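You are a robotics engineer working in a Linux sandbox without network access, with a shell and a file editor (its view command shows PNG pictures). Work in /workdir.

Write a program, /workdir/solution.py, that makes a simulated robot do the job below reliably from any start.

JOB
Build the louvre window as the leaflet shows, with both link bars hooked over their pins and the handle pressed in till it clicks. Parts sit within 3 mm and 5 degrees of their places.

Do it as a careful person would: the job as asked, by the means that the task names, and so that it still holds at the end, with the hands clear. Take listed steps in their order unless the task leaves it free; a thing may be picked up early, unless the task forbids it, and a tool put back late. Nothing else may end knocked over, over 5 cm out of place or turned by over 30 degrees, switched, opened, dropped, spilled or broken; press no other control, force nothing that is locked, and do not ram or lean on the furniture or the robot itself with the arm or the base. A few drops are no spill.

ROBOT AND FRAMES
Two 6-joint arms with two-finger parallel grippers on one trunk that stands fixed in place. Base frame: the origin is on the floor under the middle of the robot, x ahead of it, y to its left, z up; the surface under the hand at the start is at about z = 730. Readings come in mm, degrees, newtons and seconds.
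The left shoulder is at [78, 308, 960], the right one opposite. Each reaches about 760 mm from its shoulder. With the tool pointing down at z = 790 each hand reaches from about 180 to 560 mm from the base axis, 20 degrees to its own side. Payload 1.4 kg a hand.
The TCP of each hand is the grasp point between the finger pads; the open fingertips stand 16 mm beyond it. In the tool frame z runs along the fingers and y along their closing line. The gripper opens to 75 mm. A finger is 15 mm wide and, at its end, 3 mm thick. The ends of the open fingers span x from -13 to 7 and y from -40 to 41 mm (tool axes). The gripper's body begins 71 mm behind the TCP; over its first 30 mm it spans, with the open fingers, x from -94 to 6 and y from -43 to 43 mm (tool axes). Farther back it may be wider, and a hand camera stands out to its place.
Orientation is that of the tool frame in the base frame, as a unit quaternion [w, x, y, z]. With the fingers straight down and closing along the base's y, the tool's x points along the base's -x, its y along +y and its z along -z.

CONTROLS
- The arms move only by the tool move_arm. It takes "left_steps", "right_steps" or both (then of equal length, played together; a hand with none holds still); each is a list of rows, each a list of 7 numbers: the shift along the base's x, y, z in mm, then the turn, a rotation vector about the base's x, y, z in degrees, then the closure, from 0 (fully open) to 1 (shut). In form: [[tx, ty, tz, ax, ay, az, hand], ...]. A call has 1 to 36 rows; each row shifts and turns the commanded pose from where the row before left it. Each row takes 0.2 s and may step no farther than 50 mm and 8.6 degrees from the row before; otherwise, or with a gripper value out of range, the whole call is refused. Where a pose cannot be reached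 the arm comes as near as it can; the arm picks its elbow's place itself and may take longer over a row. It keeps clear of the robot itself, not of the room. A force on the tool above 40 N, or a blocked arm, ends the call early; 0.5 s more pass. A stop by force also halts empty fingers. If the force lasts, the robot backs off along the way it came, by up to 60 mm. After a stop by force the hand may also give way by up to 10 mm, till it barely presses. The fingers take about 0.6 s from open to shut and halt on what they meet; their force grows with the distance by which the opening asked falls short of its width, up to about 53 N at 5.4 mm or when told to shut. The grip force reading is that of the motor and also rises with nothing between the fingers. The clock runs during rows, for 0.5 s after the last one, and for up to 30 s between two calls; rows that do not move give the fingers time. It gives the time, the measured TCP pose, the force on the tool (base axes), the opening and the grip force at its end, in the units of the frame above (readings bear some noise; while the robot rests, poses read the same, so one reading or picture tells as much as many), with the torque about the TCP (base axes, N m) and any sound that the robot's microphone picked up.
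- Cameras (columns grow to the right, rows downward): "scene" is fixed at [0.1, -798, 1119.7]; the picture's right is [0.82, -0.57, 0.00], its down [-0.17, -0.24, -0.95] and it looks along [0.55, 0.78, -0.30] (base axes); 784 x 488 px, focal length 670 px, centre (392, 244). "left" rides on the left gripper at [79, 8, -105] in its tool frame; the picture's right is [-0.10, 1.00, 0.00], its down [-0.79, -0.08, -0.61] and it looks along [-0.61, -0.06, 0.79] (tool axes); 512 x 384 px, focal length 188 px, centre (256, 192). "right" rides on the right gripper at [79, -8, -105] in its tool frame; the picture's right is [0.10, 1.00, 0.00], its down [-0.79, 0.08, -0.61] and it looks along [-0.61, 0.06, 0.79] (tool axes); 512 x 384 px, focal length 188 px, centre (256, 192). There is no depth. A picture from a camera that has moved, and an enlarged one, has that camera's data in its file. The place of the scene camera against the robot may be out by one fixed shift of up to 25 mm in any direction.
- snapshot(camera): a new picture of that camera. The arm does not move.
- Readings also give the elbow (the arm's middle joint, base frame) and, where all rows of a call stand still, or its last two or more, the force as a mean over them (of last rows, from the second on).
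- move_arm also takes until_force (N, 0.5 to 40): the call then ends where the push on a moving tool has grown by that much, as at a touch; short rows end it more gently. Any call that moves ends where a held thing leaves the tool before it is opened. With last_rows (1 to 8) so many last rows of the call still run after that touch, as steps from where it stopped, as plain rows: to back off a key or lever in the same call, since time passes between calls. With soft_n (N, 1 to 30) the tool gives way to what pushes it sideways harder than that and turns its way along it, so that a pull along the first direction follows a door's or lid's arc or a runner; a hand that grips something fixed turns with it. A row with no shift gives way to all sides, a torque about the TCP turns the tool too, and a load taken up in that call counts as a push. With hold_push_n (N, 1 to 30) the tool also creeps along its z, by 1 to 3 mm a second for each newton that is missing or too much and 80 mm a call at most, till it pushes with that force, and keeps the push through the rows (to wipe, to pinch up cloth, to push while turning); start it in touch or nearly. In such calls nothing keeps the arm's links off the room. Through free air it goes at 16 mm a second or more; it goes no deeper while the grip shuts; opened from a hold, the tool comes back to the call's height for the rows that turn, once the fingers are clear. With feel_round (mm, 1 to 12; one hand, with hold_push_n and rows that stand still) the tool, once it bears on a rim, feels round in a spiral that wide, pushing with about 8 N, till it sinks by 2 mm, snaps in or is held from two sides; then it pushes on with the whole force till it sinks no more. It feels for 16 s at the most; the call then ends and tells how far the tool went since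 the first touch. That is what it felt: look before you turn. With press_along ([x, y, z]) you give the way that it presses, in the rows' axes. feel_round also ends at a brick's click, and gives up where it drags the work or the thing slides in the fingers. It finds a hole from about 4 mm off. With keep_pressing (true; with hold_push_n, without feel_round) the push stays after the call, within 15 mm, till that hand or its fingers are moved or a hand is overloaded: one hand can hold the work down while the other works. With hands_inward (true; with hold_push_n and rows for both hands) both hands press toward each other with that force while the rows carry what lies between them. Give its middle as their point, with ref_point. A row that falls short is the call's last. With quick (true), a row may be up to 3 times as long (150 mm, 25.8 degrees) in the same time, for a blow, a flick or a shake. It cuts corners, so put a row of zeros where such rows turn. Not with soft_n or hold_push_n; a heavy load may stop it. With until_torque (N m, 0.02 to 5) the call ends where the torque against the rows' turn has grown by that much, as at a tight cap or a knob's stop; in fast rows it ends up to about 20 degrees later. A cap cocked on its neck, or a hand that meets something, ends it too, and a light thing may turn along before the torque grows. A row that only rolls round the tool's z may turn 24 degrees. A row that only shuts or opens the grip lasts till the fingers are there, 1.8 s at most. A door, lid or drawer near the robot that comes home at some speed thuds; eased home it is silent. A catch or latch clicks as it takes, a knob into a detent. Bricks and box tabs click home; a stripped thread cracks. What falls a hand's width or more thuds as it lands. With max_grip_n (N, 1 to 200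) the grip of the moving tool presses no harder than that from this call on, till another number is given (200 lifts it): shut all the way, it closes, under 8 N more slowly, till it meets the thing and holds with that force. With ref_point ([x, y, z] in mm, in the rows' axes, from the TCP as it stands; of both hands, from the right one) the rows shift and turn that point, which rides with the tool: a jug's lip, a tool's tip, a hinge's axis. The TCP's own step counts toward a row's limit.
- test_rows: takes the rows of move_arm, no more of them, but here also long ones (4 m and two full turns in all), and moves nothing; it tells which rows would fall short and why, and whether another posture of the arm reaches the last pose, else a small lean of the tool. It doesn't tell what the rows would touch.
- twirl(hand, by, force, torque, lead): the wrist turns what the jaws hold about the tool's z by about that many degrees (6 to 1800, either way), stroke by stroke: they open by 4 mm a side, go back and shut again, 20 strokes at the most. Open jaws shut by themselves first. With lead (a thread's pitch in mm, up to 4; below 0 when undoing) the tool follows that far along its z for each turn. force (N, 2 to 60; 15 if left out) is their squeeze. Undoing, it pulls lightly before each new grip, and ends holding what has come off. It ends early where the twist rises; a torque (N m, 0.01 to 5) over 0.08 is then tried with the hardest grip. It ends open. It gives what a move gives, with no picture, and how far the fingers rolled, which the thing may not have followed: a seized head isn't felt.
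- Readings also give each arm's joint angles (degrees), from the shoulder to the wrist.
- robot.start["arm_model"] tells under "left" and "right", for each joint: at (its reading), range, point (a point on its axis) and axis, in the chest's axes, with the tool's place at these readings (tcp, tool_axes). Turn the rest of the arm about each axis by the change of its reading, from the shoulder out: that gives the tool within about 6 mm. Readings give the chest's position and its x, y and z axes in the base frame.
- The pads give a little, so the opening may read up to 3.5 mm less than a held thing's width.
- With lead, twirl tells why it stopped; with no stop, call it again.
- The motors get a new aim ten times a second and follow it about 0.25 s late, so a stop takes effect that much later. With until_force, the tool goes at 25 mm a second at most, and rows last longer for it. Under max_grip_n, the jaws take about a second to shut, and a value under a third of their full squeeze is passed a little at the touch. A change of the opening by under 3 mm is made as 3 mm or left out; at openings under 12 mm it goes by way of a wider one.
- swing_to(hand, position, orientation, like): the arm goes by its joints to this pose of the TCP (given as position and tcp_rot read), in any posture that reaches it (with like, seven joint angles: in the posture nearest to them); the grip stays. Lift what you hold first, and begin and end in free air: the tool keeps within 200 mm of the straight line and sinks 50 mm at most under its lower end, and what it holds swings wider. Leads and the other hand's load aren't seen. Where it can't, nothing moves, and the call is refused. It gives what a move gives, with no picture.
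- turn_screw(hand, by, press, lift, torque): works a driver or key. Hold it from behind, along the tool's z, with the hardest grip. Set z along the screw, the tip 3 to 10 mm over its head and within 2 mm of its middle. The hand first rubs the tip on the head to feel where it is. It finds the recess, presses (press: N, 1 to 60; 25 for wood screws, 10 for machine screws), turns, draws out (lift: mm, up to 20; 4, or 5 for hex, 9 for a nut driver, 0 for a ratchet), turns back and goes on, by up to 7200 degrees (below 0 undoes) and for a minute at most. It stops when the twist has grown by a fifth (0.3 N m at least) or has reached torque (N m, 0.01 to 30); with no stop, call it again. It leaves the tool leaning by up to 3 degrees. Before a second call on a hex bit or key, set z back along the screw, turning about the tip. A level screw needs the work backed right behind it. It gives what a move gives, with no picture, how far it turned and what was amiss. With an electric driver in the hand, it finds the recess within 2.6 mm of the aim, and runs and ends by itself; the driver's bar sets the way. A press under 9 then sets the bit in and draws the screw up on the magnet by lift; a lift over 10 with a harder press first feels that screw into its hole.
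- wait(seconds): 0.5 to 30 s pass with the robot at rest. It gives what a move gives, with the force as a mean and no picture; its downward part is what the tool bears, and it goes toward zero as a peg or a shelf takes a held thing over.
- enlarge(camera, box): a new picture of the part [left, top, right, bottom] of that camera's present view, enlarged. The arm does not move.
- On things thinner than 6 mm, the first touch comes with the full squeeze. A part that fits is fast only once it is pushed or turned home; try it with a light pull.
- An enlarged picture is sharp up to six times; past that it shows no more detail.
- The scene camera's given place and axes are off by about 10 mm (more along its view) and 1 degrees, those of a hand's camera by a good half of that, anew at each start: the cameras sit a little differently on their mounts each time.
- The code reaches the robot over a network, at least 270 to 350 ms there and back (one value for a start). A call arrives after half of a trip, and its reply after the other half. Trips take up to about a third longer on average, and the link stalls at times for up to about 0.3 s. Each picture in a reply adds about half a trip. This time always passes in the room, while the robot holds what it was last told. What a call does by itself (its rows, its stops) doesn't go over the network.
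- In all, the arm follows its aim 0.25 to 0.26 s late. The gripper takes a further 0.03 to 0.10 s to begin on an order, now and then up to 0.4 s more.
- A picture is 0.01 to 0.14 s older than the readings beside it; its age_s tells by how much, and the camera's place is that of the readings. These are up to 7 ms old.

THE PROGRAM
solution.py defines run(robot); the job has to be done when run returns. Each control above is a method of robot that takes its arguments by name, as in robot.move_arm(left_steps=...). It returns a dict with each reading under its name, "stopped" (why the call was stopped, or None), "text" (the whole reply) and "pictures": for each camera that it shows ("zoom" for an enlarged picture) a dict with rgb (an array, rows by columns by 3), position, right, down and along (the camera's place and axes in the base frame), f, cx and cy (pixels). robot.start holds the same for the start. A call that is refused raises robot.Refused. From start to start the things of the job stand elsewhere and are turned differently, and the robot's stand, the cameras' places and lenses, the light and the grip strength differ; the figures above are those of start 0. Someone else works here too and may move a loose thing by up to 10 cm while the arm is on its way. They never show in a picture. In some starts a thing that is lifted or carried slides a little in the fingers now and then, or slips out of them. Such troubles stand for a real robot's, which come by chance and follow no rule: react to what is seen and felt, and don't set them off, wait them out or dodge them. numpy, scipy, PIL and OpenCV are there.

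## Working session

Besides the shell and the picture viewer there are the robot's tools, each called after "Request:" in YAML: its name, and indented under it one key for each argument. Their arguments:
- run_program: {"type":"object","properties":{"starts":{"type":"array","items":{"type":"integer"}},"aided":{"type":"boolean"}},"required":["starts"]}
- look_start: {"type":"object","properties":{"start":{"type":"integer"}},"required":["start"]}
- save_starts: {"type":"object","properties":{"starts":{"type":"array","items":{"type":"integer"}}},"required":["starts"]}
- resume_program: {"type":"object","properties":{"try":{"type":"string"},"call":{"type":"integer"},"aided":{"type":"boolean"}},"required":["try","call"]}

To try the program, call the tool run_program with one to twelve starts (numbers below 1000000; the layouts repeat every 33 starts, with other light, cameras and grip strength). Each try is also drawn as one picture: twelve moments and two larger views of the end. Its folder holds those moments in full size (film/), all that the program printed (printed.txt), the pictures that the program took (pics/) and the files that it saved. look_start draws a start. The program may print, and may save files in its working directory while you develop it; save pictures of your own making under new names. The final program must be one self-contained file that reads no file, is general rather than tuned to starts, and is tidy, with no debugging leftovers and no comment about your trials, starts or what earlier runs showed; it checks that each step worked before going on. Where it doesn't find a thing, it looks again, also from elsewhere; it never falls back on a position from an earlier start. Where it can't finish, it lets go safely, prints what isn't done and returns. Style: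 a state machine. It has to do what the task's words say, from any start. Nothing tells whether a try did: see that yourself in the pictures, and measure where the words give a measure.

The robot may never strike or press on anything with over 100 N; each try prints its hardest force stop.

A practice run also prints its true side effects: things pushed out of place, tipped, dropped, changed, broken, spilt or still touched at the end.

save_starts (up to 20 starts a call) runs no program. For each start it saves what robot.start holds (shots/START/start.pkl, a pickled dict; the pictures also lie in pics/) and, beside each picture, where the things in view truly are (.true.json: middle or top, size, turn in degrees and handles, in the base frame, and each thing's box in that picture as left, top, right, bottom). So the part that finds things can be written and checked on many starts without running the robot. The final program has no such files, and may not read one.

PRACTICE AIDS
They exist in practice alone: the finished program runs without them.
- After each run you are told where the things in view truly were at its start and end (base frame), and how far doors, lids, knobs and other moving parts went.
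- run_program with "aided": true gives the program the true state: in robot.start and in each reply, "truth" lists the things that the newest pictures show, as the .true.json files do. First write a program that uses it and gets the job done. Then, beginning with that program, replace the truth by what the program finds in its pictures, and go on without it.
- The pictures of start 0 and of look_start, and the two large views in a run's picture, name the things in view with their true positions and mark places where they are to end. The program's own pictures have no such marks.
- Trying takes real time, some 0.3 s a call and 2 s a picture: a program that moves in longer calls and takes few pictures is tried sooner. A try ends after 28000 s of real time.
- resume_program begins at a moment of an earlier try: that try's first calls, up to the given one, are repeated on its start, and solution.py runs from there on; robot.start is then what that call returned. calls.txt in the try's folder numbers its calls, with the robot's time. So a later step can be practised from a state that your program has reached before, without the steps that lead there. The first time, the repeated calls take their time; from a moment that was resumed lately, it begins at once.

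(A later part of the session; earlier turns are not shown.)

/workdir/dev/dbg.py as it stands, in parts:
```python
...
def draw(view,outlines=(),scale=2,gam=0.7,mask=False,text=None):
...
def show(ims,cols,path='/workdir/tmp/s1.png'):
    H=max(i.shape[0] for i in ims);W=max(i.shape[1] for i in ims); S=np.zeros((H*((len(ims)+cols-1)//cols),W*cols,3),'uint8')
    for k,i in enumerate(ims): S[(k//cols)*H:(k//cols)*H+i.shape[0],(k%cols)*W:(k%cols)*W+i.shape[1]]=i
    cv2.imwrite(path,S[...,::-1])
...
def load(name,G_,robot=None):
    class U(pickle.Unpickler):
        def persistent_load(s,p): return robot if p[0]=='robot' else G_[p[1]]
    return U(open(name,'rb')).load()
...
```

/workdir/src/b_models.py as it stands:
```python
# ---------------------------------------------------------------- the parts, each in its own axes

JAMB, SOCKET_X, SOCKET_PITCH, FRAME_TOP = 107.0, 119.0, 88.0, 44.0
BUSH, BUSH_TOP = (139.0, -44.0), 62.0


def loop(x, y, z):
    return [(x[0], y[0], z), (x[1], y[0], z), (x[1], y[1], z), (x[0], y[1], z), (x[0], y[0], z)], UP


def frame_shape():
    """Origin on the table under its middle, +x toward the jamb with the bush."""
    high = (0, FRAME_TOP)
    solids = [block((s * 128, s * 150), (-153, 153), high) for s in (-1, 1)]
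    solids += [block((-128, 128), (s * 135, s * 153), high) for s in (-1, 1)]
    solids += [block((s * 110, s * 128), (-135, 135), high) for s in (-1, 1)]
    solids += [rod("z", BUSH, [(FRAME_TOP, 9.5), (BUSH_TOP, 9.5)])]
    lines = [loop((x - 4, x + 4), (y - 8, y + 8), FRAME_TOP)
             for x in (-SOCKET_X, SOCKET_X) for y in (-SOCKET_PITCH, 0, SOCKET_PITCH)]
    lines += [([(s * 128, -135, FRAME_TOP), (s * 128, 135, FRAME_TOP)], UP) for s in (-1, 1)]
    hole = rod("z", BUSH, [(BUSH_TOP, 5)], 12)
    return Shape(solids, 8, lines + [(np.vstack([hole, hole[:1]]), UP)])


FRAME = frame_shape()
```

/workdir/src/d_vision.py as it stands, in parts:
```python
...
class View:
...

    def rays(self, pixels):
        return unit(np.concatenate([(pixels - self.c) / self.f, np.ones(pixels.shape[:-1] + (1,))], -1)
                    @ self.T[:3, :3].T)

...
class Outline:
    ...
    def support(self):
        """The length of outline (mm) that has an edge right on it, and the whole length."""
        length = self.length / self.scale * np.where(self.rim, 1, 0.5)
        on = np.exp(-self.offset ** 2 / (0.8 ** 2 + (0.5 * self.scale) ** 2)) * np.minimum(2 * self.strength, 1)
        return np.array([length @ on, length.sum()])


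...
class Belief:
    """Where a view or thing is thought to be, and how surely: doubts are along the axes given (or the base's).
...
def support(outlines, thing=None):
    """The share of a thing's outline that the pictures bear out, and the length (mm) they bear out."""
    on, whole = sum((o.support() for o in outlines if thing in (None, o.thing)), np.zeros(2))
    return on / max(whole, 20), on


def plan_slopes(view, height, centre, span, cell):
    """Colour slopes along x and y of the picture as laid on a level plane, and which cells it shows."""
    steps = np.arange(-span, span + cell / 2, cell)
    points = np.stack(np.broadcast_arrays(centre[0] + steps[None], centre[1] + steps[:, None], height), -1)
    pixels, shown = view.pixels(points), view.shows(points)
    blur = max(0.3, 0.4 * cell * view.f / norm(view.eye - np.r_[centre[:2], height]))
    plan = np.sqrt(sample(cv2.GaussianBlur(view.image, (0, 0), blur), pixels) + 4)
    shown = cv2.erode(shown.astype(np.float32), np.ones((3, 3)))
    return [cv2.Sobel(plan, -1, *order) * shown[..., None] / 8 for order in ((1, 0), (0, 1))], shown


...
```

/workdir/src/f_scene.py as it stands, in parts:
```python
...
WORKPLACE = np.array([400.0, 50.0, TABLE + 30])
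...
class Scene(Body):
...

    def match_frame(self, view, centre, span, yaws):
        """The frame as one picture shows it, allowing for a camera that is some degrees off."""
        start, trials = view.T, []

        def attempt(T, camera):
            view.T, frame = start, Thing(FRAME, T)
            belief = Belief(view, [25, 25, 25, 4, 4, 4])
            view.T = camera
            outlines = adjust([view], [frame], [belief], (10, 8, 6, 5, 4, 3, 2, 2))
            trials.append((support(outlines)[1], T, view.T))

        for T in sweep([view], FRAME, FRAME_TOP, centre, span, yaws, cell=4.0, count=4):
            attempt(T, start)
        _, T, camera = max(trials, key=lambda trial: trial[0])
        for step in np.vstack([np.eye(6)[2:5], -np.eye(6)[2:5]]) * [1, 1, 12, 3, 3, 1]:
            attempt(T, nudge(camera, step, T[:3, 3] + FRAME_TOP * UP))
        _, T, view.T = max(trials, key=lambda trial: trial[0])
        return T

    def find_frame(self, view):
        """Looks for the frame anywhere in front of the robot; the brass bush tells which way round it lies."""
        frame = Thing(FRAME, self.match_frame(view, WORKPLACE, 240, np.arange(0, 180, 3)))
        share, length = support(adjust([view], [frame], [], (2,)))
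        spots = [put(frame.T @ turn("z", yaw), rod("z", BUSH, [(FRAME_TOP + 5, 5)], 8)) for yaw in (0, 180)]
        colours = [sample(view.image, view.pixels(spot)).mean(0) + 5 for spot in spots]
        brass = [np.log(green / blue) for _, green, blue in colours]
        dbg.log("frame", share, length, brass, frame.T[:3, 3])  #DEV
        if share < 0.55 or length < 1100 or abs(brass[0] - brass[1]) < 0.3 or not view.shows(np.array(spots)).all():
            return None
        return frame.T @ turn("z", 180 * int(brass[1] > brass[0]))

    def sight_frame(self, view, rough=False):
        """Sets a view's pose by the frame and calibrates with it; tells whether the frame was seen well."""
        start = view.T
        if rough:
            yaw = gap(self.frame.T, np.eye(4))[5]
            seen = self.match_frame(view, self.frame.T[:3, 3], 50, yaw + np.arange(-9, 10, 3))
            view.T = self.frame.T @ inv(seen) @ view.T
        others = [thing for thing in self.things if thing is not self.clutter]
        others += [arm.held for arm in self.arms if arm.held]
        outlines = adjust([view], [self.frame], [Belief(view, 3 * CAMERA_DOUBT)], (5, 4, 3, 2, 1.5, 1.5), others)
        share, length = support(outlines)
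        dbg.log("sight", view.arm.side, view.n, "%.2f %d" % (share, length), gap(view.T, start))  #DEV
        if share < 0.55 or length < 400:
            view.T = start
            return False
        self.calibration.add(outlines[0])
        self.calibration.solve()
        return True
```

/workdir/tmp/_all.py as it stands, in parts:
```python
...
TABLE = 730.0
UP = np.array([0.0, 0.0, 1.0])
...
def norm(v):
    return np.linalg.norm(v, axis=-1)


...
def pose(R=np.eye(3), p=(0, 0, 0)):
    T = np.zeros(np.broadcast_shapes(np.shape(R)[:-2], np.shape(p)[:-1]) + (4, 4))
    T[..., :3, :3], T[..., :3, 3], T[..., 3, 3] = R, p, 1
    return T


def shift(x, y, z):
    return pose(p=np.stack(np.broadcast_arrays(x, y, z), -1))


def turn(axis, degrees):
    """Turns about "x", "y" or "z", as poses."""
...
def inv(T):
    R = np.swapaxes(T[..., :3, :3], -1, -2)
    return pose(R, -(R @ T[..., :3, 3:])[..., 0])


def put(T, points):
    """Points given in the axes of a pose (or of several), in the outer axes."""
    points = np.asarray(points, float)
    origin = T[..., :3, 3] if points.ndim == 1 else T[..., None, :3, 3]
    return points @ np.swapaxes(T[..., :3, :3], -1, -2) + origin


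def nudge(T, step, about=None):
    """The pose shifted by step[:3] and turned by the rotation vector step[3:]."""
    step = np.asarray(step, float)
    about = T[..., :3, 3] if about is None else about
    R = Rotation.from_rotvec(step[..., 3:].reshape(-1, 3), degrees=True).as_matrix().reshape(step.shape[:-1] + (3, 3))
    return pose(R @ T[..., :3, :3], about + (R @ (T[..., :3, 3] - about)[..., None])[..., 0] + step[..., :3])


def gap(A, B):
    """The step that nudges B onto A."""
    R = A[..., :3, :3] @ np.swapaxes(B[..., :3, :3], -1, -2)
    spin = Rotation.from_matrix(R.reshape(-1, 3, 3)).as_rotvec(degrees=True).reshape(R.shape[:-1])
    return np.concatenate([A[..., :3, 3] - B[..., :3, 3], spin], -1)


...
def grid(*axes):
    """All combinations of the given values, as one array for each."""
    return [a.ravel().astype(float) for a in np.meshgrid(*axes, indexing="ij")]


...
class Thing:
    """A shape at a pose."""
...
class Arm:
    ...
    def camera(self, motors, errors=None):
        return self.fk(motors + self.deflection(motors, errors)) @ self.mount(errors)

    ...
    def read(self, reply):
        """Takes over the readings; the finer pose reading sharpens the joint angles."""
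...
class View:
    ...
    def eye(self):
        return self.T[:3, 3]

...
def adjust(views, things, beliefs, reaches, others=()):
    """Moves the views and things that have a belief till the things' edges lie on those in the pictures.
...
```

```bash
cd /workdir && cat src/e_motion.py probe1.py dev/dbg.py build.py
```

```text
# ---------------------------------------------------------------- calibration

class Calibration:
    """Finds the arms' errors and the frame's place from all sightings of the frame and of the fingers."""

    DOUBT = np.r_[1.5, 2.5, 2.5, 2.5, 2.5, 2.5, 0.08, 0.15, 0.5, 0.5, 4, 4, 4, 0.5, 0.5, 0.5]
    SCATTER = np.array([0.7, 0.7, 0.7, 0.12, 0.12, 0.12])

    def __init__(self, arms):
        self.arms, self.frame = arms, None
        self.sightings = {arm: [] for arm in arms}

    def add(self, outline, of_frame=True):
        """Notes where a camera stood, in the axes of the thing that it saw."""
        view, thing = outline.view, outline.thing
        A, b = outline.equations()
        lever = about_origin(view.eye) @ np.kron(np.eye(2), thing.T[:3, :3])
        H, g = lever.T @ A @ lever, -lever.T @ b
        soften = np.linalg.inv(np.eye(6) + H * (self.SCATTER * (1 if of_frame else 0.4)) ** 2)
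        H = soften @ H + np.diag([1e-3] * 3 + [1e-2] * 3)
        seen = nudge(inv(thing.T) @ view.T, np.linalg.solve(H, soften @ g))
        self.sightings[view.arm].append([view.motors, seen, np.linalg.cholesky((H + H.T) / 2).T, of_frame, None])

    def frame_moved(self):
        """Keeps the earlier sightings true: they saw the frame where it stood then."""
        for sighting in itertools.chain(*self.sightings.values()):
            if sighting[4] is None:
                sighting[4] = self.frame.T

    def misses(self, x):
        """Weighted misses of all sightings for each row of x: both arms' errors, then the frame's nudge."""
        frames = nudge(self.frame.T, x[:, 32:] @ np.eye(6)[[0, 1, 5]])[:, None]
        out = []
        for k, arm in enumerate(self.arms):
            if self.sightings[arm]:
                errors = x[:, None, 16 * k:16 * k + 16]
                motors, seen, weights, of_frame, earlier = zip(*self.sightings[arm])
                moved = np.array([T is not None for T in earlier])[:, None, None]
                stood = np.where(moved, [np.eye(4) if T is None else T for T in earlier], frames)
                cameras = np.where(np.array(of_frame)[:, None, None],
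                                   inv(stood) @ arm.camera(np.array(motors), errors), arm.mount(errors))
                out.append(np.einsum("nij,xnj->xni", weights, gap(cameras, np.array(seen))))
        return np.concatenate(out, 1)

    def solve(self):
        prior = np.diag(1 / np.r_[self.DOUBT, self.DOUBT, 200, 200, 50] ** 2)
        for _ in range(3):
            x = np.concatenate([arm.errors for arm in self.arms] + [np.zeros(3)])
            misses = self.misses(x + 0.001 * np.eye(36, 35, -1))
            trust = (1 + np.sum(misses[0] ** 2, 1, keepdims=True) / 25) ** -0.5
            J, r = ((misses[1:] - misses[0]) * trust).reshape(35, -1).T / 0.001, (misses[0] * trust).ravel()
            x -= np.linalg.solve(J.T @ J + prior, J.T @ r + prior @ x)
            for k, arm in enumerate(self.arms):
                arm.errors = x[16 * k:16 * k + 16]
            self.frame.T = nudge(self.frame.T, x[32:] @ np.eye(6)[[0, 1, 5]])
        self.cov, self.chi = np.linalg.inv(J.T @ J + prior), np.sum(misses[0] ** 2, 1)  #DEV


# ---------------------------------------------------------------- moving and looking

ROW_MM, ROW_DEGREES = 38.0, 7.0
CEILING = 1300.0
JOINT_COST = np.array([1.3, 1.3, 1.1, 1.0, 1.0, 0.9])
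PLATFORM = Shape([block((-150, 150), (-420, 420), (0, 165))], 400)


def between(balls, others):
    """The least distance from each set of balls to the other balls."""
    flat = balls.reshape(-1, 4)
    low, high = (others[:, :3] - others[:, 3:]).min(0), (others[:, :3] + others[:, 3:]).max(0)
    near = np.maximum(low - flat[:, :3], flat[:, :3] - high).max(1) < flat[:, 3] + 60
    room = np.full(len(flat), 60.0)
    if near.any():
        room[near] = (cdist(flat[near, :3], others[:, :3]) - others[:, 3]).min(1) - flat[near, 3]
    return room.reshape(balls.shape[:-1]).min(-1)


def fill(path, step):
    """The joint path with points put in, so that no joint moves by more than step between two."""
    legs = [np.linspace(a, b, int(np.abs(b - a).max() / step) + 2)[1:] for a, b in zip(path[:-1], path[1:])]
    return np.vstack([path[0], *legs])


class Body:
    """The robot as a whole: takes pictures, and moves the arms clear of the things that it knows of."""

    def __init__(self, robot):
        self.robot = robot
        self.left, self.right = self.arms = [Arm(side, robot.start) for side in ("left", "right")]
        self.calibration = Calibration(self.arms)
        self.things = [Thing(PLATFORM, shift(0, 0, TABLE))]
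        self.random = np.random.default_rng(0)
        self.heard = ""

    def other(self, arm):
        return self.right if arm is self.left else self.left

    # -- room

    def balls(self, arm, q=None, opening=None, load=True):
        """The arm as balls, with the part that it holds."""
        q = arm.q if q is None else q
        balls = arm.balls(q, arm.opening if opening is None else opening)
        if load and arm.held:
            balls = np.concatenate([balls, carry(arm.fk(q) @ arm.grip, arm.held.shape.balls)], -2)
        return balls

    def clearance(self, balls, skip=()):
        """The least distance from each set of balls to the table and the things on it."""
        room = np.minimum(balls[..., 2] - balls[..., 3] - TABLE, CEILING - balls[..., 2] - balls[..., 3]).min(-1)
        for thing in self.things:
            if thing not in skip:
                room = np.minimum(room, thing.clearance(balls))
        return room

    def room(self, arm, q, others, opening=None):
        """Clearance of the arm at these joint angles; the other arm counts as 12 mm thicker than it is."""
        balls = self.balls(arm, q, opening)
        return np.minimum(self.clearance(balls), between(balls, others) - 12)

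    def route(self, arm, goal, others, opening=None, margin=14.0):
        """A short, free joint path to the goal, or None: a road map whose edges are checked when needed."""
        ends = np.array([arm.q, goal])
        ends_room = self.room(arm, ends, others, opening)
        if ends_room[1] < 0:
            return None

        def is_free(a, b):
            q = fill([a, b], 2.0)
            tools = arm.fk(np.vstack([q, ends]))[:, :3, 3]
            needed = np.minimum((ends_room - 2 + 0.25 * cdist(tools[:-2], tools[-2:])).min(1), margin)
            return all((self.room(arm, q[k::3], others, opening) >= needed[k::3]).all() for k in range(min(3, len(q))))

        if is_free(*ends):
            return ends
        tools = arm.fk(ends)
        lifts = [shift(0, 0, h) @ tools for h in (40, 90, 150)] + [tools @ shift(0, 0, -h) for h in (50, 110)]
        mix = self.random.uniform(-0.1, 1.1, (500, 6))
        strays = ends[0] + mix * (ends[1] - ends[0]) + self.random.normal(0, 14, (500, 6))
        nodes = np.vstack([arm.ik(np.vstack(lifts)), strays])
        nodes = nodes[arm.room(nodes) > 2][:260]
        nodes = np.vstack([ends, nodes[self.room(arm, nodes, others, opening) > margin][:90]])
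        cost, checked = cdist(nodes * JOINT_COST, nodes * JOINT_COST) + 10, set()
        for _ in range(250):
            lengths, before = dijkstra(cost, indices=0, return_predecessors=True)
            if np.isinf(lengths[1]):
                break
            chain = [1]
            while chain[0]:
                chain.insert(0, before[chain[0]])
            for edge in zip(chain[:-1], chain[1:]):
                if edge not in checked and not is_free(*nodes[list(edge)]):
                    cost[edge] = cost[edge[::-1]] = np.inf
                    break
                checked.add(edge)
            else:
                return nodes[chain]
        return None

    # -- moving

    @staticmethod
    def pace(arm, path, speed):
        """The joint path cut into rows of at most speed mm, eased in and out."""
        q = fill(path, 1.0)
        tools = arm.fk(q)
        steps = gap(tools[1:], tools[:-1])
        spin = np.maximum(norm(steps[:, 3:]), np.abs(np.diff(q, axis=0)).max(1))
        way = np.r_[0, np.cumsum(np.maximum(norm(steps[:, :3]) / speed, spin / min(ROW_DEGREES, speed / 2)) + 1e-9)]
        count = int(np.ceil(way[-1] + 0.9))
        strides = np.r_[0.55, np.ones(count - 2), 0.55] if count > 2 else np.ones(count)
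        marks = np.cumsum(strides) / strides.sum() * way[-1]
        return np.stack([np.interp(marks, way, column) for column in q.T], -1)

    def call(self, method, **arguments):
        reply = getattr(self.robot, method)(**arguments)
        if "left_position" in reply:
            for arm in self.arms:
                arm.read(reply)
        self.heard += " ".join(re.findall("click", reply["text"]))
        return reply

    def send(self, aims, rest=0):
        """Plays the arms' motor aims, a row for each; tells whether all rows were run."""
        rows = {}
        for arm, series in aims.items():
            tools, rows[arm] = arm.fk(np.vstack([arm.aim, series])), []
            for step in gap(tools[1:], tools[:-1]):
                parts = int(max(norm(step[:3]) / 49.5, norm(step[3:]) / 8.5)) + 1
                rows[arm] += [[*map(float, step / parts), arm.closure]] * parts
            arm.aim = series[-1]
        count = max(map(len, rows.values())) + rest
        for arm in rows:
            rows[arm] += [[0.0] * 6 + [arm.closure]] * (count - len(rows[arm]))
        for k in range(0, count, 36):
            if self.call("move_arm", **{arm.side + "_steps": rows[arm][k:k + 36] for arm in rows})["stopped"]:
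                for arm in rows:
                    arm.aim = arm.motors.copy()
                return False
        return True

    def follow(self, plans, rest=0, free=True):
        """Moves the arms through rows of true joint angles; each aim leads its joint by that joint's friction."""
        aims, before = {}, {arm: arm.motors for arm in plans}
        for arm, rows in plans.items():
            motors, aim, aims[arm] = arm.motors, arm.aim, []
            for q in rows:
                goal, band = q - arm.deflection(q), arm.friction(q)
                moves = np.abs(goal - motors) > 0.04
                aim = np.where(moves, goal + band * np.sign(goal - motors), aim)
                motors = np.where(moves, goal, motors)
                aims[arm].append(aim)
        done = self.send({arm: np.array(series) for arm, series in aims.items()}, rest)
        for arm in plans if free else ():
            lead, band = arm.aim - arm.motors, arm.friction(arm.q)
            way = np.sign(aims[arm][-1] - plans[arm][-1] + arm.deflection(plans[arm][-1]))
            trailing = done & ((arm.motors - before[arm]) * way > 0.15)
            arm.aim = arm.motors + np.where(trailing, band * way, np.clip(lead, -band, band))
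        dbg.moved(self, plans, done)  #DEV
        return done

    def travel(self, goals, openings=None):
        """Takes one or both arms to joint goals through free air, together where they stay clear of each other."""
        openings = {arm: max(arm.opening, FULL_OPENING * (1 - arm.closure)) for arm in goals}
        for _ in range(3):
            for order in itertools.permutations(goals):
                plans, at = {}, {}
                for arm in order:
                    other = self.other(arm)
                    path = self.route(arm, goals[arm], self.balls(other, at.get(other)), openings[arm])
                    if path is None:
                        break
                    plans[arm], at[arm] = self.pace(arm, path, ROW_MM), goals[arm]
                else:
                    break
            else:
                raise Setback("there is no free way for the arms")
            if not (self.follow(plans) if self.keep_apart(plans) else all(self.follow({a: plans[a]}) for a in plans)):
                raise Setback("an arm was stopped on its way")
            goals = {arm: q for arm, q in goals.items() if np.abs(arm.q - q).max() > 4}
            if not goals:
                return
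        raise Setback("an arm does not get where it should")

    def keep_apart(self, plans):
        if len(plans) < 2:
            return True
        count = max(map(len, plans.values()))
        one, two = (self.balls(arm, rows[np.minimum(np.arange(count), len(rows) - 1)]) for arm, rows in plans.items())
        return min(between(a, b) for a, b in zip(one, two)) > 30

    def line(self, arm, start, goal):
        """Joint angles along the straight way between two tool poses, or None."""
        step = gap(goal, start)
        count = int(max(norm(step[:3]) / 6, norm(step[3:]) / 3)) + 2
        q = arm.ik(nudge(start, np.linspace(0, 1, count)[:, None] * step), margin=-0.5)
        return None if np.isnan(q).any() else q

    def glide(self, arm, *goals, speed=15.0, rest=0, free=True):
        """Moves the tool along straight lines through the poses."""
        lines = [self.line(arm, a, b) for a, b in zip((arm.tool, *goals), goals)]
        if any(line is None for line in lines):
            raise Setback(f"the {arm.side} hand can't go straight to where it should")
        if not self.follow({arm: self.pace(arm, np.vstack(lines), speed)}, rest, free):
            raise Setback(f"the {arm.side} hand was stopped")

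    def settle(self, arm, goal, within=1.0, speed=15.0):
        """Glides to a pose in free air and takes out what friction leaves of the error."""
        for _ in range(4):
            self.glide(arm, goal, speed=speed)
            if norm(gap(arm.tool, goal) * [1, 1, 1, 1, 1, 1]) < within:
                return

    def set_fingers(self, arm, opening):
        arm.closure = float(np.clip(1 - opening / FULL_OPENING, 0, 1))
        self.send({arm: arm.aim[None]})

    # -- looking

    def look(self, arm, target=None, width=None):
        """A picture from a hand's camera: the whole view, or one about width mm wide around the target."""
        if target is None:
            picture = self.call("snapshot", camera=arm.side)["pictures"][arm.side]
        else:
            whole = self.robot.start["pictures"][arm.side]
            size, local = np.array(whole["rgb"].shape[1::-1]), put(inv(arm.camera(arm.motors)), target)
            middle = local[:2] / local[2] * whole["f"] + [whole["cx"], whole["cy"]]
            span = size * np.clip(width * whole["f"] * norm(local) / local[2] ** 2 / size[0], 1 / 6, 1)
            corner = np.clip(middle - span / 2, 0, size - span)
            box = [int(edge) for edge in np.r_[corner, corner + span].round()]
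            picture = self.call("enlarge", camera=arm.side, box=box)["pictures"]["zoom"]
        view = View(picture, arm, np.vstack([self.balls(each, load=False) for each in self.arms]))
        dbg.seen(view)  #DEV
        return view

    def vantage(self, arm, target, distances, cost=None, others=None, lowest=30, skip=()):
        """Joint angles from which the arm's camera has a free sight of the target, or None.

        cost(directions, q) rates the directions from the target to the camera; a degree of travel counts 1.
        """
        others = self.balls(self.other(arm)) if others is None else others
        count = 12000
        rise = np.arcsin(self.random.uniform(np.sin(np.radians(lowest)), 1, count))
        azimuth, roll = self.random.uniform(-np.pi, np.pi, (2, count))
        directions = np.c_[np.cos(rise) * np.cos(azimuth), np.cos(rise) * np.sin(azimuth), np.sin(rise)]
        eyes = target + directions * self.random.uniform(*distances, (count, 1))
        rays = np.c_[self.random.uniform(-0.5, 0.5, count), self.random.uniform(-0.55, -0.3, count), np.ones(count)]
        cameras = heading(-directions, np.c_[np.cos(roll), np.sin(roll), 0 * roll], eyes) @ inv(heading(rays, [1, 0, 0]))
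        q = arm.ik(cameras @ inv(arm.mount()), margin=5)
        costs = norm((q - arm.q) * JOINT_COST) + (cost(directions, q) if cost else 0)
        order = np.argsort(costs)[:min(600, np.isfinite(costs).sum())]
        for batch in np.array_split(order, 15):
            for k in batch[self.room(arm, q[batch], others) > 20] if len(batch) else ():
                sight = beads(target + 45 * directions[k], eyes[k], 4, 8)
                if self.clearance(sight, skip) > 0 and between(sight, others) > 15:
                    return q[k]
        return None


def run(robot):
    dbg.G=globals(); dbg.begin(robot); S=Scene(robot); L,R=S.arms; truth={}
    def note(r):
        for t in r.get('truth',[]): truth[t['name'],tuple(t['centre'])]=t
    note(robot.start); call=S.call
    def call2(m,**k): r=call(m,**k); note(r); return r
    S.call=call2
    try:
        S.visit({R:(WORKPLACE,(-.2,-.45,.87),(330,380)),L:(WORKPLACE,(-.2,.45,.87),(330,380))})
        V={a:S.look(a) for a in(R,L)}
        for a in V:
            T=S.find_frame(V[a])
            if T is not None: break
        S.frame=S.calibration.frame=Thing(FRAME,T); S.things.append(S.frame)
        for a in V: V[a].T=V[a].T_read; S.sight_frame(V[a],True)
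        for a in V: S.look(a,put(a.tool,[0,0,8]),125).tag='fingers'
        c=S.frame.centre
        for dr,dl in (((.1,-.75,.65),(.1,.75,.65)),((-.55,-.3,.75),(-.3,.8,.6)),((0,-.3,1),(-.2,.9,.5)),((0,-.9,.5),(0,.2,1))):
            S.visit({R:(c,dr,(270,360)),L:(c,dl,(270,360))},2.0)
            for a in V: S.sight_frame(S.look(a),True)
        for a in V: S.look(a,put(a.tool,[0,0,8]),125).tag='fingers'
        dbg.log(np.sqrt(np.diag(S.calibration.cov)),S.calibration.chi,L.errors,R.errors,gap(S.frame.T,np.eye(4)),[t for t in truth.values() if 'frame' in t['name']])
        g=lambda n:np.array(sorted([t['centre'] for t in truth.values() if t['name']==n],key=lambda c:-c[1])[0],float)
        sl,ba,ha=g('glass slat')-[0,55,0],g('link bar')-[0,20,0],g('louvre handle')
        for (tr,dr,wr),(dl,wl) in zip(((ba,(0,-.7,.7),270),(ba,(-.3,.1,1),270),(ha-[80,0,30],(0,0,1),280),(ha,(-.7,-.4,.5),130)),(((0,0,1),330),((-.7,-.1,.7),300),((0,.7,.7),330),((-.3,-.5,.8),330))):
            S.visit({R:(tr,dr,(220,300)),L:(sl,dl,(260,330))})
            for a,t,w in((R,tr,wr),(L,sl,wl)):
                v=S.look(a); S.sight_frame(v); z=S.look(a,t,w); z.tag='part'; z.T=v.T
        dbg.log(np.sqrt(np.diag(S.calibration.cov)),S.calibration.chi,L.errors,R.errors,gap(S.frame.T,np.eye(4)))
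    finally:
        del S.call; dbg.save('data.pkl',(S,dbg.VIEWS,list(truth.values())))
import numpy as np, cv2, pickle, sys, os, time
def draw(view,outlines=(),scale=2,gam=0.7,mask=False,text=None):
    im=(255*(view.rgb/255.)**gam).astype('uint8')
    if mask: im[view.blocked<9999]=(im[view.blocked<9999]*.6+[90,0,0]).astype('uint8')
    im=cv2.resize(im,None,fx=scale,fy=scale,interpolation=cv2.INTER_CUBIC)
    for o in outlines:
        if o.view is not view: continue
        good=np.exp(-o.offset**2/(0.8**2+(0.5*o.scale)**2))*np.minimum(2*o.strength,1)>.4 if hasattr(o,'offset') else np.ones(len(o.pixels),bool)
        for p,g in zip((o.pixels+.5)*scale-.5,good): cv2.circle(im,tuple(int(round(a*16)) for a in p),int(8+4*scale),(0,255,0) if g else (255,0,255),-1,cv2.LINE_AA,4)
    if text: cv2.putText(im,text,(4,14),0,.45,(255,255,0),1,cv2.LINE_AA)
    return im
def show(ims,cols,path='/workdir/tmp/s1.png'):
    H=max(i.shape[0] for i in ims);W=max(i.shape[1] for i in ims); S=np.zeros((H*((len(ims)+cols-1)//cols),W*cols,3),'uint8')
    for k,i in enumerate(ims): S[(k//cols)*H:(k//cols)*H+i.shape[0],(k%cols)*W:(k%cols)*W+i.shape[1]]=i
    cv2.imwrite(path,S[...,::-1])
VIEWS=[]; T0=time.time(); LIVE=False
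def begin(robot):
    global LIVE; LIVE=True
    np.set_printoptions(suppress=True,linewidth=220,precision=1)
    sys.stdout=open('out.txt','w',buffering=1)
def log(*a):
    print('[%4d]'%(time.time()-T0),*a)
def seen(view):
    view.n=len(VIEWS); view.T_read=view.T.copy(); VIEWS.append(view)
def moved(body,plans,done):
    if LIVE:
        for arm,rows in plans.items():
            g=arm.fk(rows[-1]); log('   move',arm.side,len(rows),'to',g[:3,3],'err',arm.tool[:3,3]-g[:3,3],'dq',arm.q-rows[-1],'F',arm.force,'w',arm.opening,'' if done else 'STOPPED')
def save(name,obj):
    import __main__,types
    class P(pickle.Pickler):
        def persistent_id(s,o):
            if type(o).__name__=='Robot' or type(o).__name__=='Mock': return ('robot',)
            if isinstance(o,type) and o.__name__ in G and G[o.__name__] is o: return ('g',o.__name__)
            if type(o).__name__=='Shape':
                for k,v in G.items():
                    if v is o: return ('g',k)
            return None
    P(open(name,'wb')).dump(obj)
def load(name,G_,robot=None):
    class U(pickle.Unpickler):
        def persistent_load(s,p): return robot if p[0]=='robot' else G_[p[1]]
    return U(open(name,'rb')).load()
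G={}
"""python build.py [final] [extra.py]: concatenates src/*.py into solution.py (dev lines end with #DEV)."""
import sys,glob
def text(final=False,extra=()):
    s=''.join(open(f).read() for f in sorted(glob.glob('/workdir/src/[a-z]_*.py')))
    if final: s=''.join(l for l in s.splitlines(True) if not l.rstrip().endswith('#DEV'))
    else: s='import sys; sys.path.insert(0,"/workdir/dev"); import dbg\n'+s
    return s.rstrip()+'\n'+''.join('\n\n'+open(f).read() for f in extra)
if __name__=='__main__':
    open('/workdir/solution.py','w').write(text('final' in sys.argv,[a for a in sys.argv[1:] if a.endswith('.py')]))
```

```bash
cd /workdir && cat dev/S.py && cat > tmp/u1.py <<'EOF'
import sys; sys.path.insert(0,'dev')
from S import *
import S as SS
ims=[]
for st in (22,32,4):
    Sc,views,truth=dbg.load(f'runs/014_start{st}/data.pkl',vars(SS))
    fr=[t for t in truth if 'frame' in t['name']][0]; print(st,fr, gap(Sc.frame.T,np.eye(4)), Sc.left.errors, Sc.right.errors)
    for k in (0,1,4,5):
        v=views[k]; o=adjust([v],[Sc.frame],[],(2,))
        ims.append(dbg.draw(v,o,1,text=f'{st} {k} {v.arm.side} f={v.f:.0f}'))
dbg.show(ims,4)
EOF
python tmp/u1.py; grep -E "frame|sight" runs/014_start22/out.txt | cut -c1-200 | head -24
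```

```text
import sys; sys.path.insert(0,'/workdir')
import build as _b
exec(compile(_b.text(),'/workdir/tmp/_all.py','exec'),globals()); open('/workdir/tmp/_all.py','w').write(_b.text())
np.set_printoptions(suppress=True,linewidth=200,precision=2)
22 {'name': 'louvre frame', 'centre': [339.0, 13.0, 761.0], 'size': [300.0, 306.0, 62.0], 'yaw': -87.0, 'tilt': 0, 'foot_top_z': [730.0, 792.0]} [305.51  14.95 730.     0.     0.   -86.79] [ 2.14 -1.08  1.26  0.22  0.99 -3.81  0.01 -0.01 -0.05  0.01  0.22 11.17  5.71  0.26  0.15  0.33] [-0.22  1.15  0.32  4.36 -2.17  2.69  0.    0.    0.03  0.02  1.78  1.77 -1.08  0.14 -0.1  -0.02]
32 {'name': 'louvre frame', 'centre': [479.0, -64.0, 761.0], 'size': [300.0, 306.0, 62.0], 'yaw': -88.0, 'tilt': 0, 'foot_top_z': [730.0, 792.0]} [464.25 -59.24 730.     0.     0.   -87.27] [0. 0. 0. 0. 0. 0. 0. 0. 0. 0. 0. 0. 0. 0. 0. 0.] [ 0.    0.04  0.95  2.37 -1.32 -0.63 -0.07 -0.03 -0.3   0.18  3.36 -0.02 -8.03 -0.53 -0.45 -0.51]
4 {'name': 'louvre frame', 'centre': [350.0, 145.0, 761.0], 'size': [300.0, 306.0, 62.0], 'yaw': -92.0, 'tilt': 0, 'foot_top_z': [730.0, 792.0]} [346.81 142.77 730.    -0.    -0.   -93.13] [ 1.83 -0.4   1.24 -1.34  2.44 -1.08  0.02  0.03  0.12  0.82 -1.73  2.04  4.51  0.04 -0.67 -0.39] [-1.83  0.24  0.17  2.73 -1.56  0.88  0.13  0.15  0.83 -0.35  1.11 -2.68  1.03  0.36  0.02  0.01]
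[  14] frame 0.47187742378915604 991.8424546189099 [np.float32(0.17492259), np.float32(0.38443044)] [336.  -6. 730.]
[  18] frame 0.562194064497319 1322.8369601976824 [np.float32(0.19687709), np.float32(0.67267585)] [316.   6. 730.]
[  19] sight right 0 0.59 1277 [21.  -3.7  7.8 -0.3  7.6  3.4]
[  20] sight left 1 0.57 1312 [-4.5 -7.8  5.8  1.8 -0.1 -5.3]
[  36] sight right 4 0.38 790 [12.1  6.6  4.2 -0.4 -1.5  4.2]
[  38] sight left 5 0.79 1768 [-46.8  -4.8  -3.3  -1.1  -2.9   4.1]
[  50] sight right 6 0.38 517 [-13.7  25.8   2.1   2.2  -0.1   2.1]
[  54] sight left 7 0.52 915 [  4.7 -24.5 -14.6  -4.9  -0.8   0.5]
[  63] sight right 8 0.44 857 [-6.8 75.9  5.6 -4.6  1.1  3.9]
[  66] sight left 9 0.48 806 [-25.7 -29.8  20.    2.4  -0.2   0.6]
[  76] sight right 10 0.40 890 [71.5 -2.8  5.6  0.1 -4.7  9.5]
[  80] sight left 11 0.58 1079 [-54.8  -1.9  -4.9  -4.6  -2.9   5.4]
[  85] [0.9 1.2 1.6 0.9 0.5 1.2 0.1 0.1 0.5 0.5 3.1 3.1 3.5 0.4 0.4 0.5 0.9 1.3 1.9 1.1 0.5 1.3 0.1 0.1 0.5 0.5 3.8 3.8 3.8 0.5 0.5 0.5 4.7 5.8 0.9] [   1.4 2314.6 3308.7    0.1] [ 2.1 -1.1  1.3  0.2 
[  92] sight right 14 0.32 685 [-0.3 -3.5  2.  -0.1  0.2 -0.2]
[  96] sight left 16 0.54 485 [-1.5  2.6  0.9 -0.1  0.9  1.5]
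[ 106] sight right 18 0.30 526 [ 0.4 -1.  -2.9  0.4 -0.   0.2]
[ 110] sight left 20 0.23 502 [ 0.6  0.1  0.2 -0.   0.2 -0.2]
[ 118] sight right 22 0.29 428 [-0.6  0.8 -3.6 -0.3  0.1 -0.4]
[ 123] sight left 24 0.19 475 [-0.3 -4.7  2.5  0.6  0.4  0.1]
[ 132] sight right 26 0.29 726 [-1.1  0.1 -1.8  0.2 -0.2  0. ]
[ 136] sight left 28 0.30 583 [-2.1  0.8  0.9 -0.4 -0.4 -0.1]
```

View /workdir/tmp/s1.png

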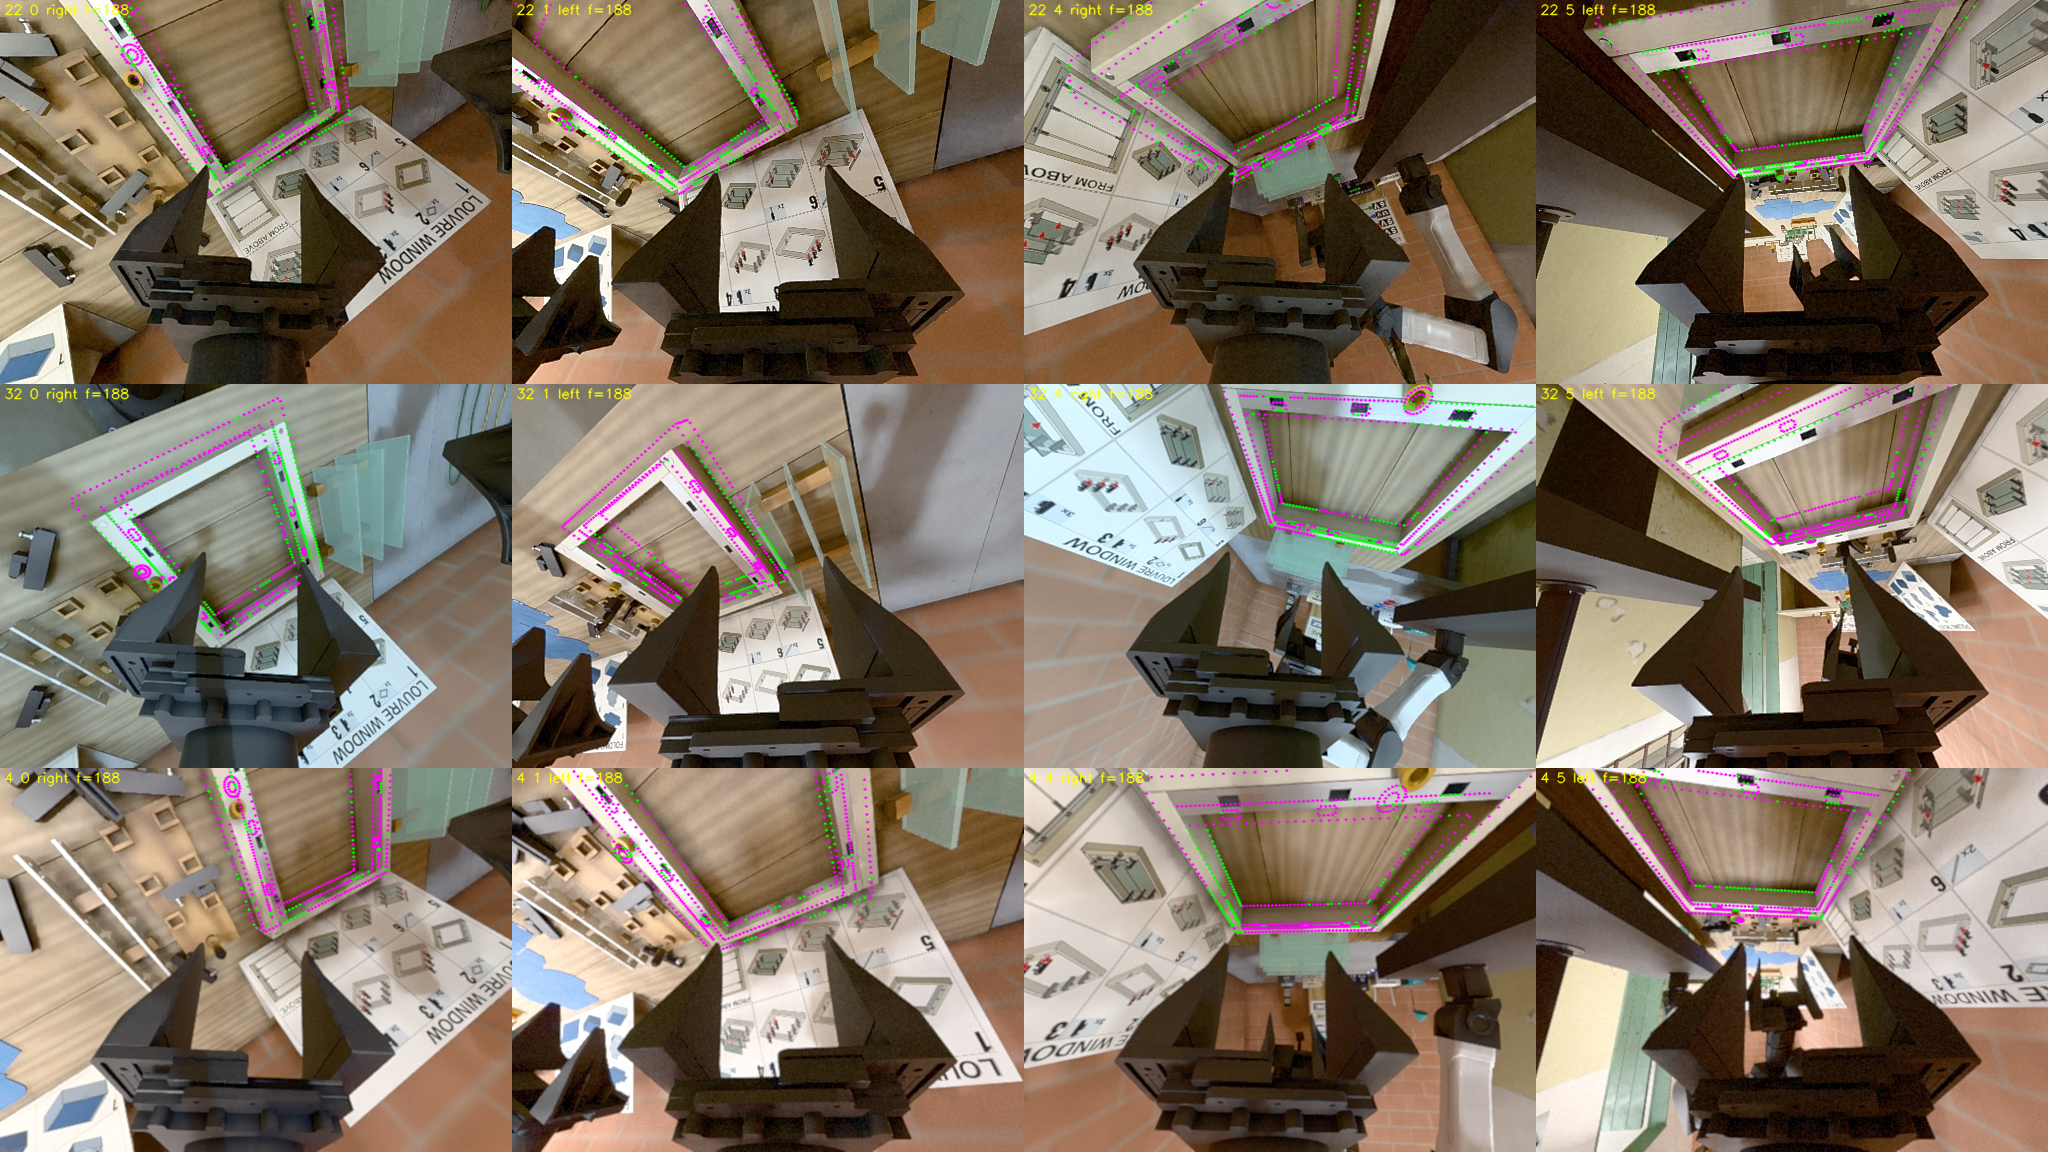

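```bash
cd /workdir && python - <<'EOF'
import re
s=open('src/d_vision.py').read()
i=s.index('def plan_slopes')
open('tmp/old_sweep.py','w').write(s[i:])
s=s[:i]+'''def hunt(score, seeds, spread, centre, random, rounds=14, width=40, keep=4):
    """Improves the best of the seed poses by ever smaller random nudges; returns poses and scores, best first."""
    best, merits = seeds, score(seeds)
    for k in range(rounds):
        steps = random.normal(size=(len(best), width, 6)) * spread * 0.15 ** (k / rounds)
        steps *= random.uniform(0.2, 1, (len(best), width, 1))
        trials = nudge(best[:, None], steps, put(best, centre)[:, None])
        scores = score(trials.reshape(-1, 4, 4)).reshape(len(best), width)
        rows, picks = np.arange(len(best)), scores.argmax(1)
        best = np.where((scores[rows, picks] > merits)[:, None, None], trials[rows, picks], best)
        merits = np.maximum(merits, scores[rows, picks])
        order = np.argsort(-merits)[:max(keep, int(0.85 * len(best)))]
        best, merits = best[order], merits[order]
    return best, merits


def distinct(poses, scores, count, apart, lever=100.0):
    """The best poses, each at least so far from the better ones; a turn counts as its way at this lever."""
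    order = np.argsort(-scores)[:200 * count]
    poses = poses[order]
    marks = np.c_[poses[:, :3, 3], poses[:, :3, :3].reshape(-1, 9) * lever / np.sqrt(2)]
    free, chosen = np.ones(len(poses), bool), []
    while free.any() and len(chosen) < count:
        chosen.append(free.argmax())
        free &= norm(marks - marks[chosen[-1]]) > apart
    return poses[chosen]


'''
s=s.replace('''    def rays(self, pixels):''','''    def probe(self, image, poses, points):
        """The image's values at the points of a thing, for each of its poses; NaN outside the picture."""
        lens = np.array([[self.f, 0, self.c[0], 0], [0, self.f, self.c[1], 0], [0, 0, 1, 0]]) @ inv(self.T)
        points, values = np.c_[points, np.ones(len(points))].T.astype(np.float32), []
        for k in range(0, len(poses), 2000):
            x, y, z = np.swapaxes(lens @ poses[k:k + 2000], 0, 1).astype(np.float32) @ points
            z = np.maximum(z, 1)
            values.append(cv2.remap(image, x / z, y / z, cv2.INTER_LINEAR, borderValue=(np.nan,) * 4))
        return np.concatenate(values)

    def unblocked(self, image):
        """The image with NaN where the robot is in the way."""
        image = image.astype(np.float32)
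        image[self.blocked < 9999] = np.nan
        return image

    def rays(self, pixels):''')
open('src/d_vision.py','w').write(s)

s=open('src/b_models.py').read()
s=s.replace('''FRAME = frame_shape()
''','''def frame_marks():
    """Pairs of spots at the height of the frame's top, the first lighter than the second, with their weights."""
    rows = [(x, y + side, x, y, 4) for x in (-SOCKET_X, SOCKET_X) for y in (-SOCKET_PITCH, 0, SOCKET_PITCH)
            for side in (-22, 22)]
    for s, t in itertools.product((-1, 1), np.linspace(-1, 1, 8)):
        rows += [(s * 143, t * 140, s * 157, t * 140, 1), (s * 117, t * 115, s * 103, t * 115, 1),
                 (t * 140, s * 146, t * 140, s * 160, 1), (t * 95, s * 142, t * 95, s * 128, 1)]
    rows = np.array(rows, float)
    return np.c_[np.vstack([rows[:, :2], rows[:, 2:4]]), np.full(2 * len(rows), FRAME_TOP)], rows[:, 4]


FRAME = frame_shape()
FRAME_MARKS, FRAME_WEIGHTS = frame_marks()
''')
open('src/b_models.py','w').write(s)

s=open('src/f_scene.py').read()
i=s.index('    def match_frame'); j=s.index('    def find_frame')
s=s[:i]+'''    def match_frame(self, view, seeds):
        """The frame as one picture shows it, allowing for a camera that is some degrees off; sets the view's pose."""
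        light = view.unblocked(np.log(cv2.GaussianBlur(view.image[..., 2], (0, 0), 1.2) + 12))

        def score(poses):
            bright, dark = np.split(view.probe(light, poses, FRAME_MARKS), 2, axis=1)
            contrast = np.clip(np.nan_to_num(bright - dark), -0.2, 0.35 * FRAME_WEIGHTS ** 0.7) @ FRAME_WEIGHTS ** 0.7
            tilt = np.degrees(norm(poses[:, :2, 2]))
            sunk = put(inv(poses), view.eye)[:, 2] - (view.eye[2] - TABLE)
            return contrast - (tilt / 5) ** 2 - (sunk / 20) ** 2

        seeds = distinct(seeds, score(seeds), 40, 20)
        poses, scores = hunt(score, seeds, [12, 12, 15, 4, 4, 3], FRAME_TOP * UP, self.random, 20, keep=8)
        start, trials = view.T, []
        for T in distinct(poses, scores, 2, 8):
            level = shift(*T[:2, 3], TABLE) @ turn("z", gap(T, np.eye(4))[5])
            view.T = level @ inv(T) @ start
            belief = Belief(view, [15, 15, 15, 3, 3, 3])
            outlines = adjust([view], [Thing(FRAME, level)], [belief], (5, 4, 3, 3, 2, 2))
            trials.append((support(outlines)[1], level, view.T))
        _, level, view.T = max(trials, key=lambda trial: trial[0])
        dbg.log("match", scores[:3], [int(t[0]) for t in trials])  #DEV
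        return level

'''+s[j:]
s=s.replace('''        frame = Thing(FRAME, self.match_frame(view, WORKPLACE, 240, np.arange(0, 180, 3)))
''','''        x, y, yaw = grid(np.arange(-180, 181, 12), np.arange(-240, 241, 12), np.arange(0, 180, 5))
        frame = Thing(FRAME, self.match_frame(view, shift(WORKPLACE[0] + x, WORKPLACE[1] + y, TABLE) @ turn("z", yaw)))
''')
s=s.replace('''            yaw = gap(self.frame.T, np.eye(4))[5]
            seen = self.match_frame(view, self.frame.T[:3, 3], 50, yaw + np.arange(-9, 10, 3))
''','''            slips = self.random.normal(size=(6000, 6)) * [15, 15, 12, 4, 4, 4]
            seen = self.match_frame(view, nudge(self.frame.T, slips, view.eye))
''')
open('src/f_scene.py','w').write(s)
EOF
cat > tmp/u2.py <<'EOF'
import sys,time; sys.path.insert(0,'dev')
from S import *
import S as SS
ims=[]
for st in (22,32,4,7):
    Sc,views,truth=dbg.load(f'runs/014_start{st}/data.pkl',vars(SS))
    fr=[t for t in truth if 'frame' in t['name']][0]
    for a in Sc.arms: a.errors=np.zeros(16)
    for k in (0,1,4,5,6,7,8,9,10,11):
        v=views[k]; v.T=v.arm.camera(v.motors); t=time.time()
        x, y, yaw = grid(np.arange(-180, 181, 12), np.arange(-240, 241, 12), np.arange(0, 180, 5))
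        T=Sc.match_frame(v, shift(WORKPLACE[0] + x, WORKPLACE[1] + y, TABLE) @ turn("z", yaw))
        o=adjust([v],[Thing(FRAME,T)],[],(2,)); print(st,k,'%.2f %d'%support(o),'%.1fs'%(time.time()-t))
        ims.append(dbg.draw(v,o,.8,text=f'{st} {k} %.2f'%support(o)[0])[:200])
dbg.show(ims,5)
EOF
python tmp/u2.py | paste - - | cut -c1-120
```

```text
[   1] match [27.41 24.92 23.69] [601, 665]	22 0 0.23 665 0.5s
[   1] match [30.91 26.65 25.96] [1289, 530]	22 1 0.47 1289 0.4s
[   1] match [29.66 23.42 22.89] [1409, 570]	22 4 0.60 1409 0.4s
[   2] match [39.05 27.2  26.73] [1194, 650]	22 5 0.47 1194 0.5s
[   3] match [22.93 22.91 20.25] [1492, 626]	22 6 0.73 1492 0.5s
[   3] match [25.85 23.81 23.66] [735, 790]	22 7 0.32 790 0.5s
[   4] match [31.39 29.12 23.13] [1848, 808]	22 8 0.82 1848 0.5s
[   4] match [24.28 22.51 21.51] [581, 599]	22 9 0.30 599 0.4s
[   4] match [30.21 24.23 24.2 ] [1416, 572]	22 10 0.60 1416 0.4s
[   5] match [35.52 31.65 25.24] [1623, 1229]	22 11 0.78 1623 0.4s
[   5] match [34.97 23.82 22.17] [1953, 1011]	32 0 0.81 1953 0.4s
[   6] match [25.36 21.89 21.83] [503, 518]	32 1 0.18 518 0.4s
[   6] match [37.64 27.24 24.81] [1984, 964]	32 4 0.80 1984 0.4s
[   7] match [40.34 24.49 21.51] [2071, 450]	32 5 0.80 2071 0.5s
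[   7] match [34.01 23.23 22.  ] [1414, 491]	32 6 0.57 1414 0.4s
[   7] match [25.95 24.92 21.88] [571, 547]	32 7 0.23 571 0.4s
[   8] match [36.38 22.32 22.14] [1920, 322]	32 8 0.75 1920 0.4s
[   8] match [32.03 22.05 21.86] [1541, 929]	32 9 0.71 1541 0.5s
[   9] match [24.08 22.23 22.08] [381, 476]	32 10 0.18 476 0.4s
[   9] match [39.18 24.92 23.78] [1944, 540]	32 11 0.75 1944 0.6s
[  10] match [29.4  26.32 24.93] [1498, 490]	4 0 0.72 1498 0.7s
[  10] match [30.84 26.15 24.9 ] [1642, 683]	4 1 0.77 1642 0.4s
[  11] match [32.59 20.4  20.3 ] [1513, 379]	4 4 0.62 1513 0.4s
[  11] match [32.48 23.07 22.77] [1841, 644]	4 5 0.77 1841 0.4s
[  12] match [22.68 21.61 21.51] [666, 719]	4 6 0.31 719 0.4s
[  12] match [23.34 22.36 21.87] [596, 725]	4 7 0.26 725 0.5s
[  13] match [38.52 24.93 23.66] [1585, 453]	4 8 0.63 1585 0.6s
[  13] match [36.9  26.52 23.18] [1374, 548]	4 9 0.50 1374 0.5s
[  14] match [30.62 20.54 20.42] [1421, 526]	4 10 0.57 1421 0.5s
[  14] match [33.58 25.84 25.57] [1714, 586]	4 11 0.80 1714 0.5s
[  15] match [34.61 32.16 31.39] [1814, 1831]	7 0 0.77 1831 0.4s
[  15] match [38.35 30.43 25.77] [1682, 1085]	7 1 0.69 1682 0.4s
[  16] match [32.84 32.22 22.61] [1152, 965]	7 4 0.49 1152 0.5s
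[  16] match [37.5  27.18 26.31] [1933, 885]	7 5 0.76 1933 0.4s
[  17] match [36.4  27.59 23.67] [1151, 900]	7 6 0.53 1151 0.5s
[  17] match [29.71 21.8  21.75] [1512, 913]	7 7 0.73 1512 0.4s
[  17] match [38.67 27.16 24.52] [1876, 1060]	7 8 0.74 1876 0.4s
[  18] match [25.61 23.42 22.07] [643, 480]	7 9 0.29 643 0.4s
[  18] match [30.75 29.55 22.46] [1796, 1803]	7 10 0.75 1803 0.5s
[  19] match [34.83 25.51 22.29] [1996, 1020]	7 11 0.75 1996 0.4s
```

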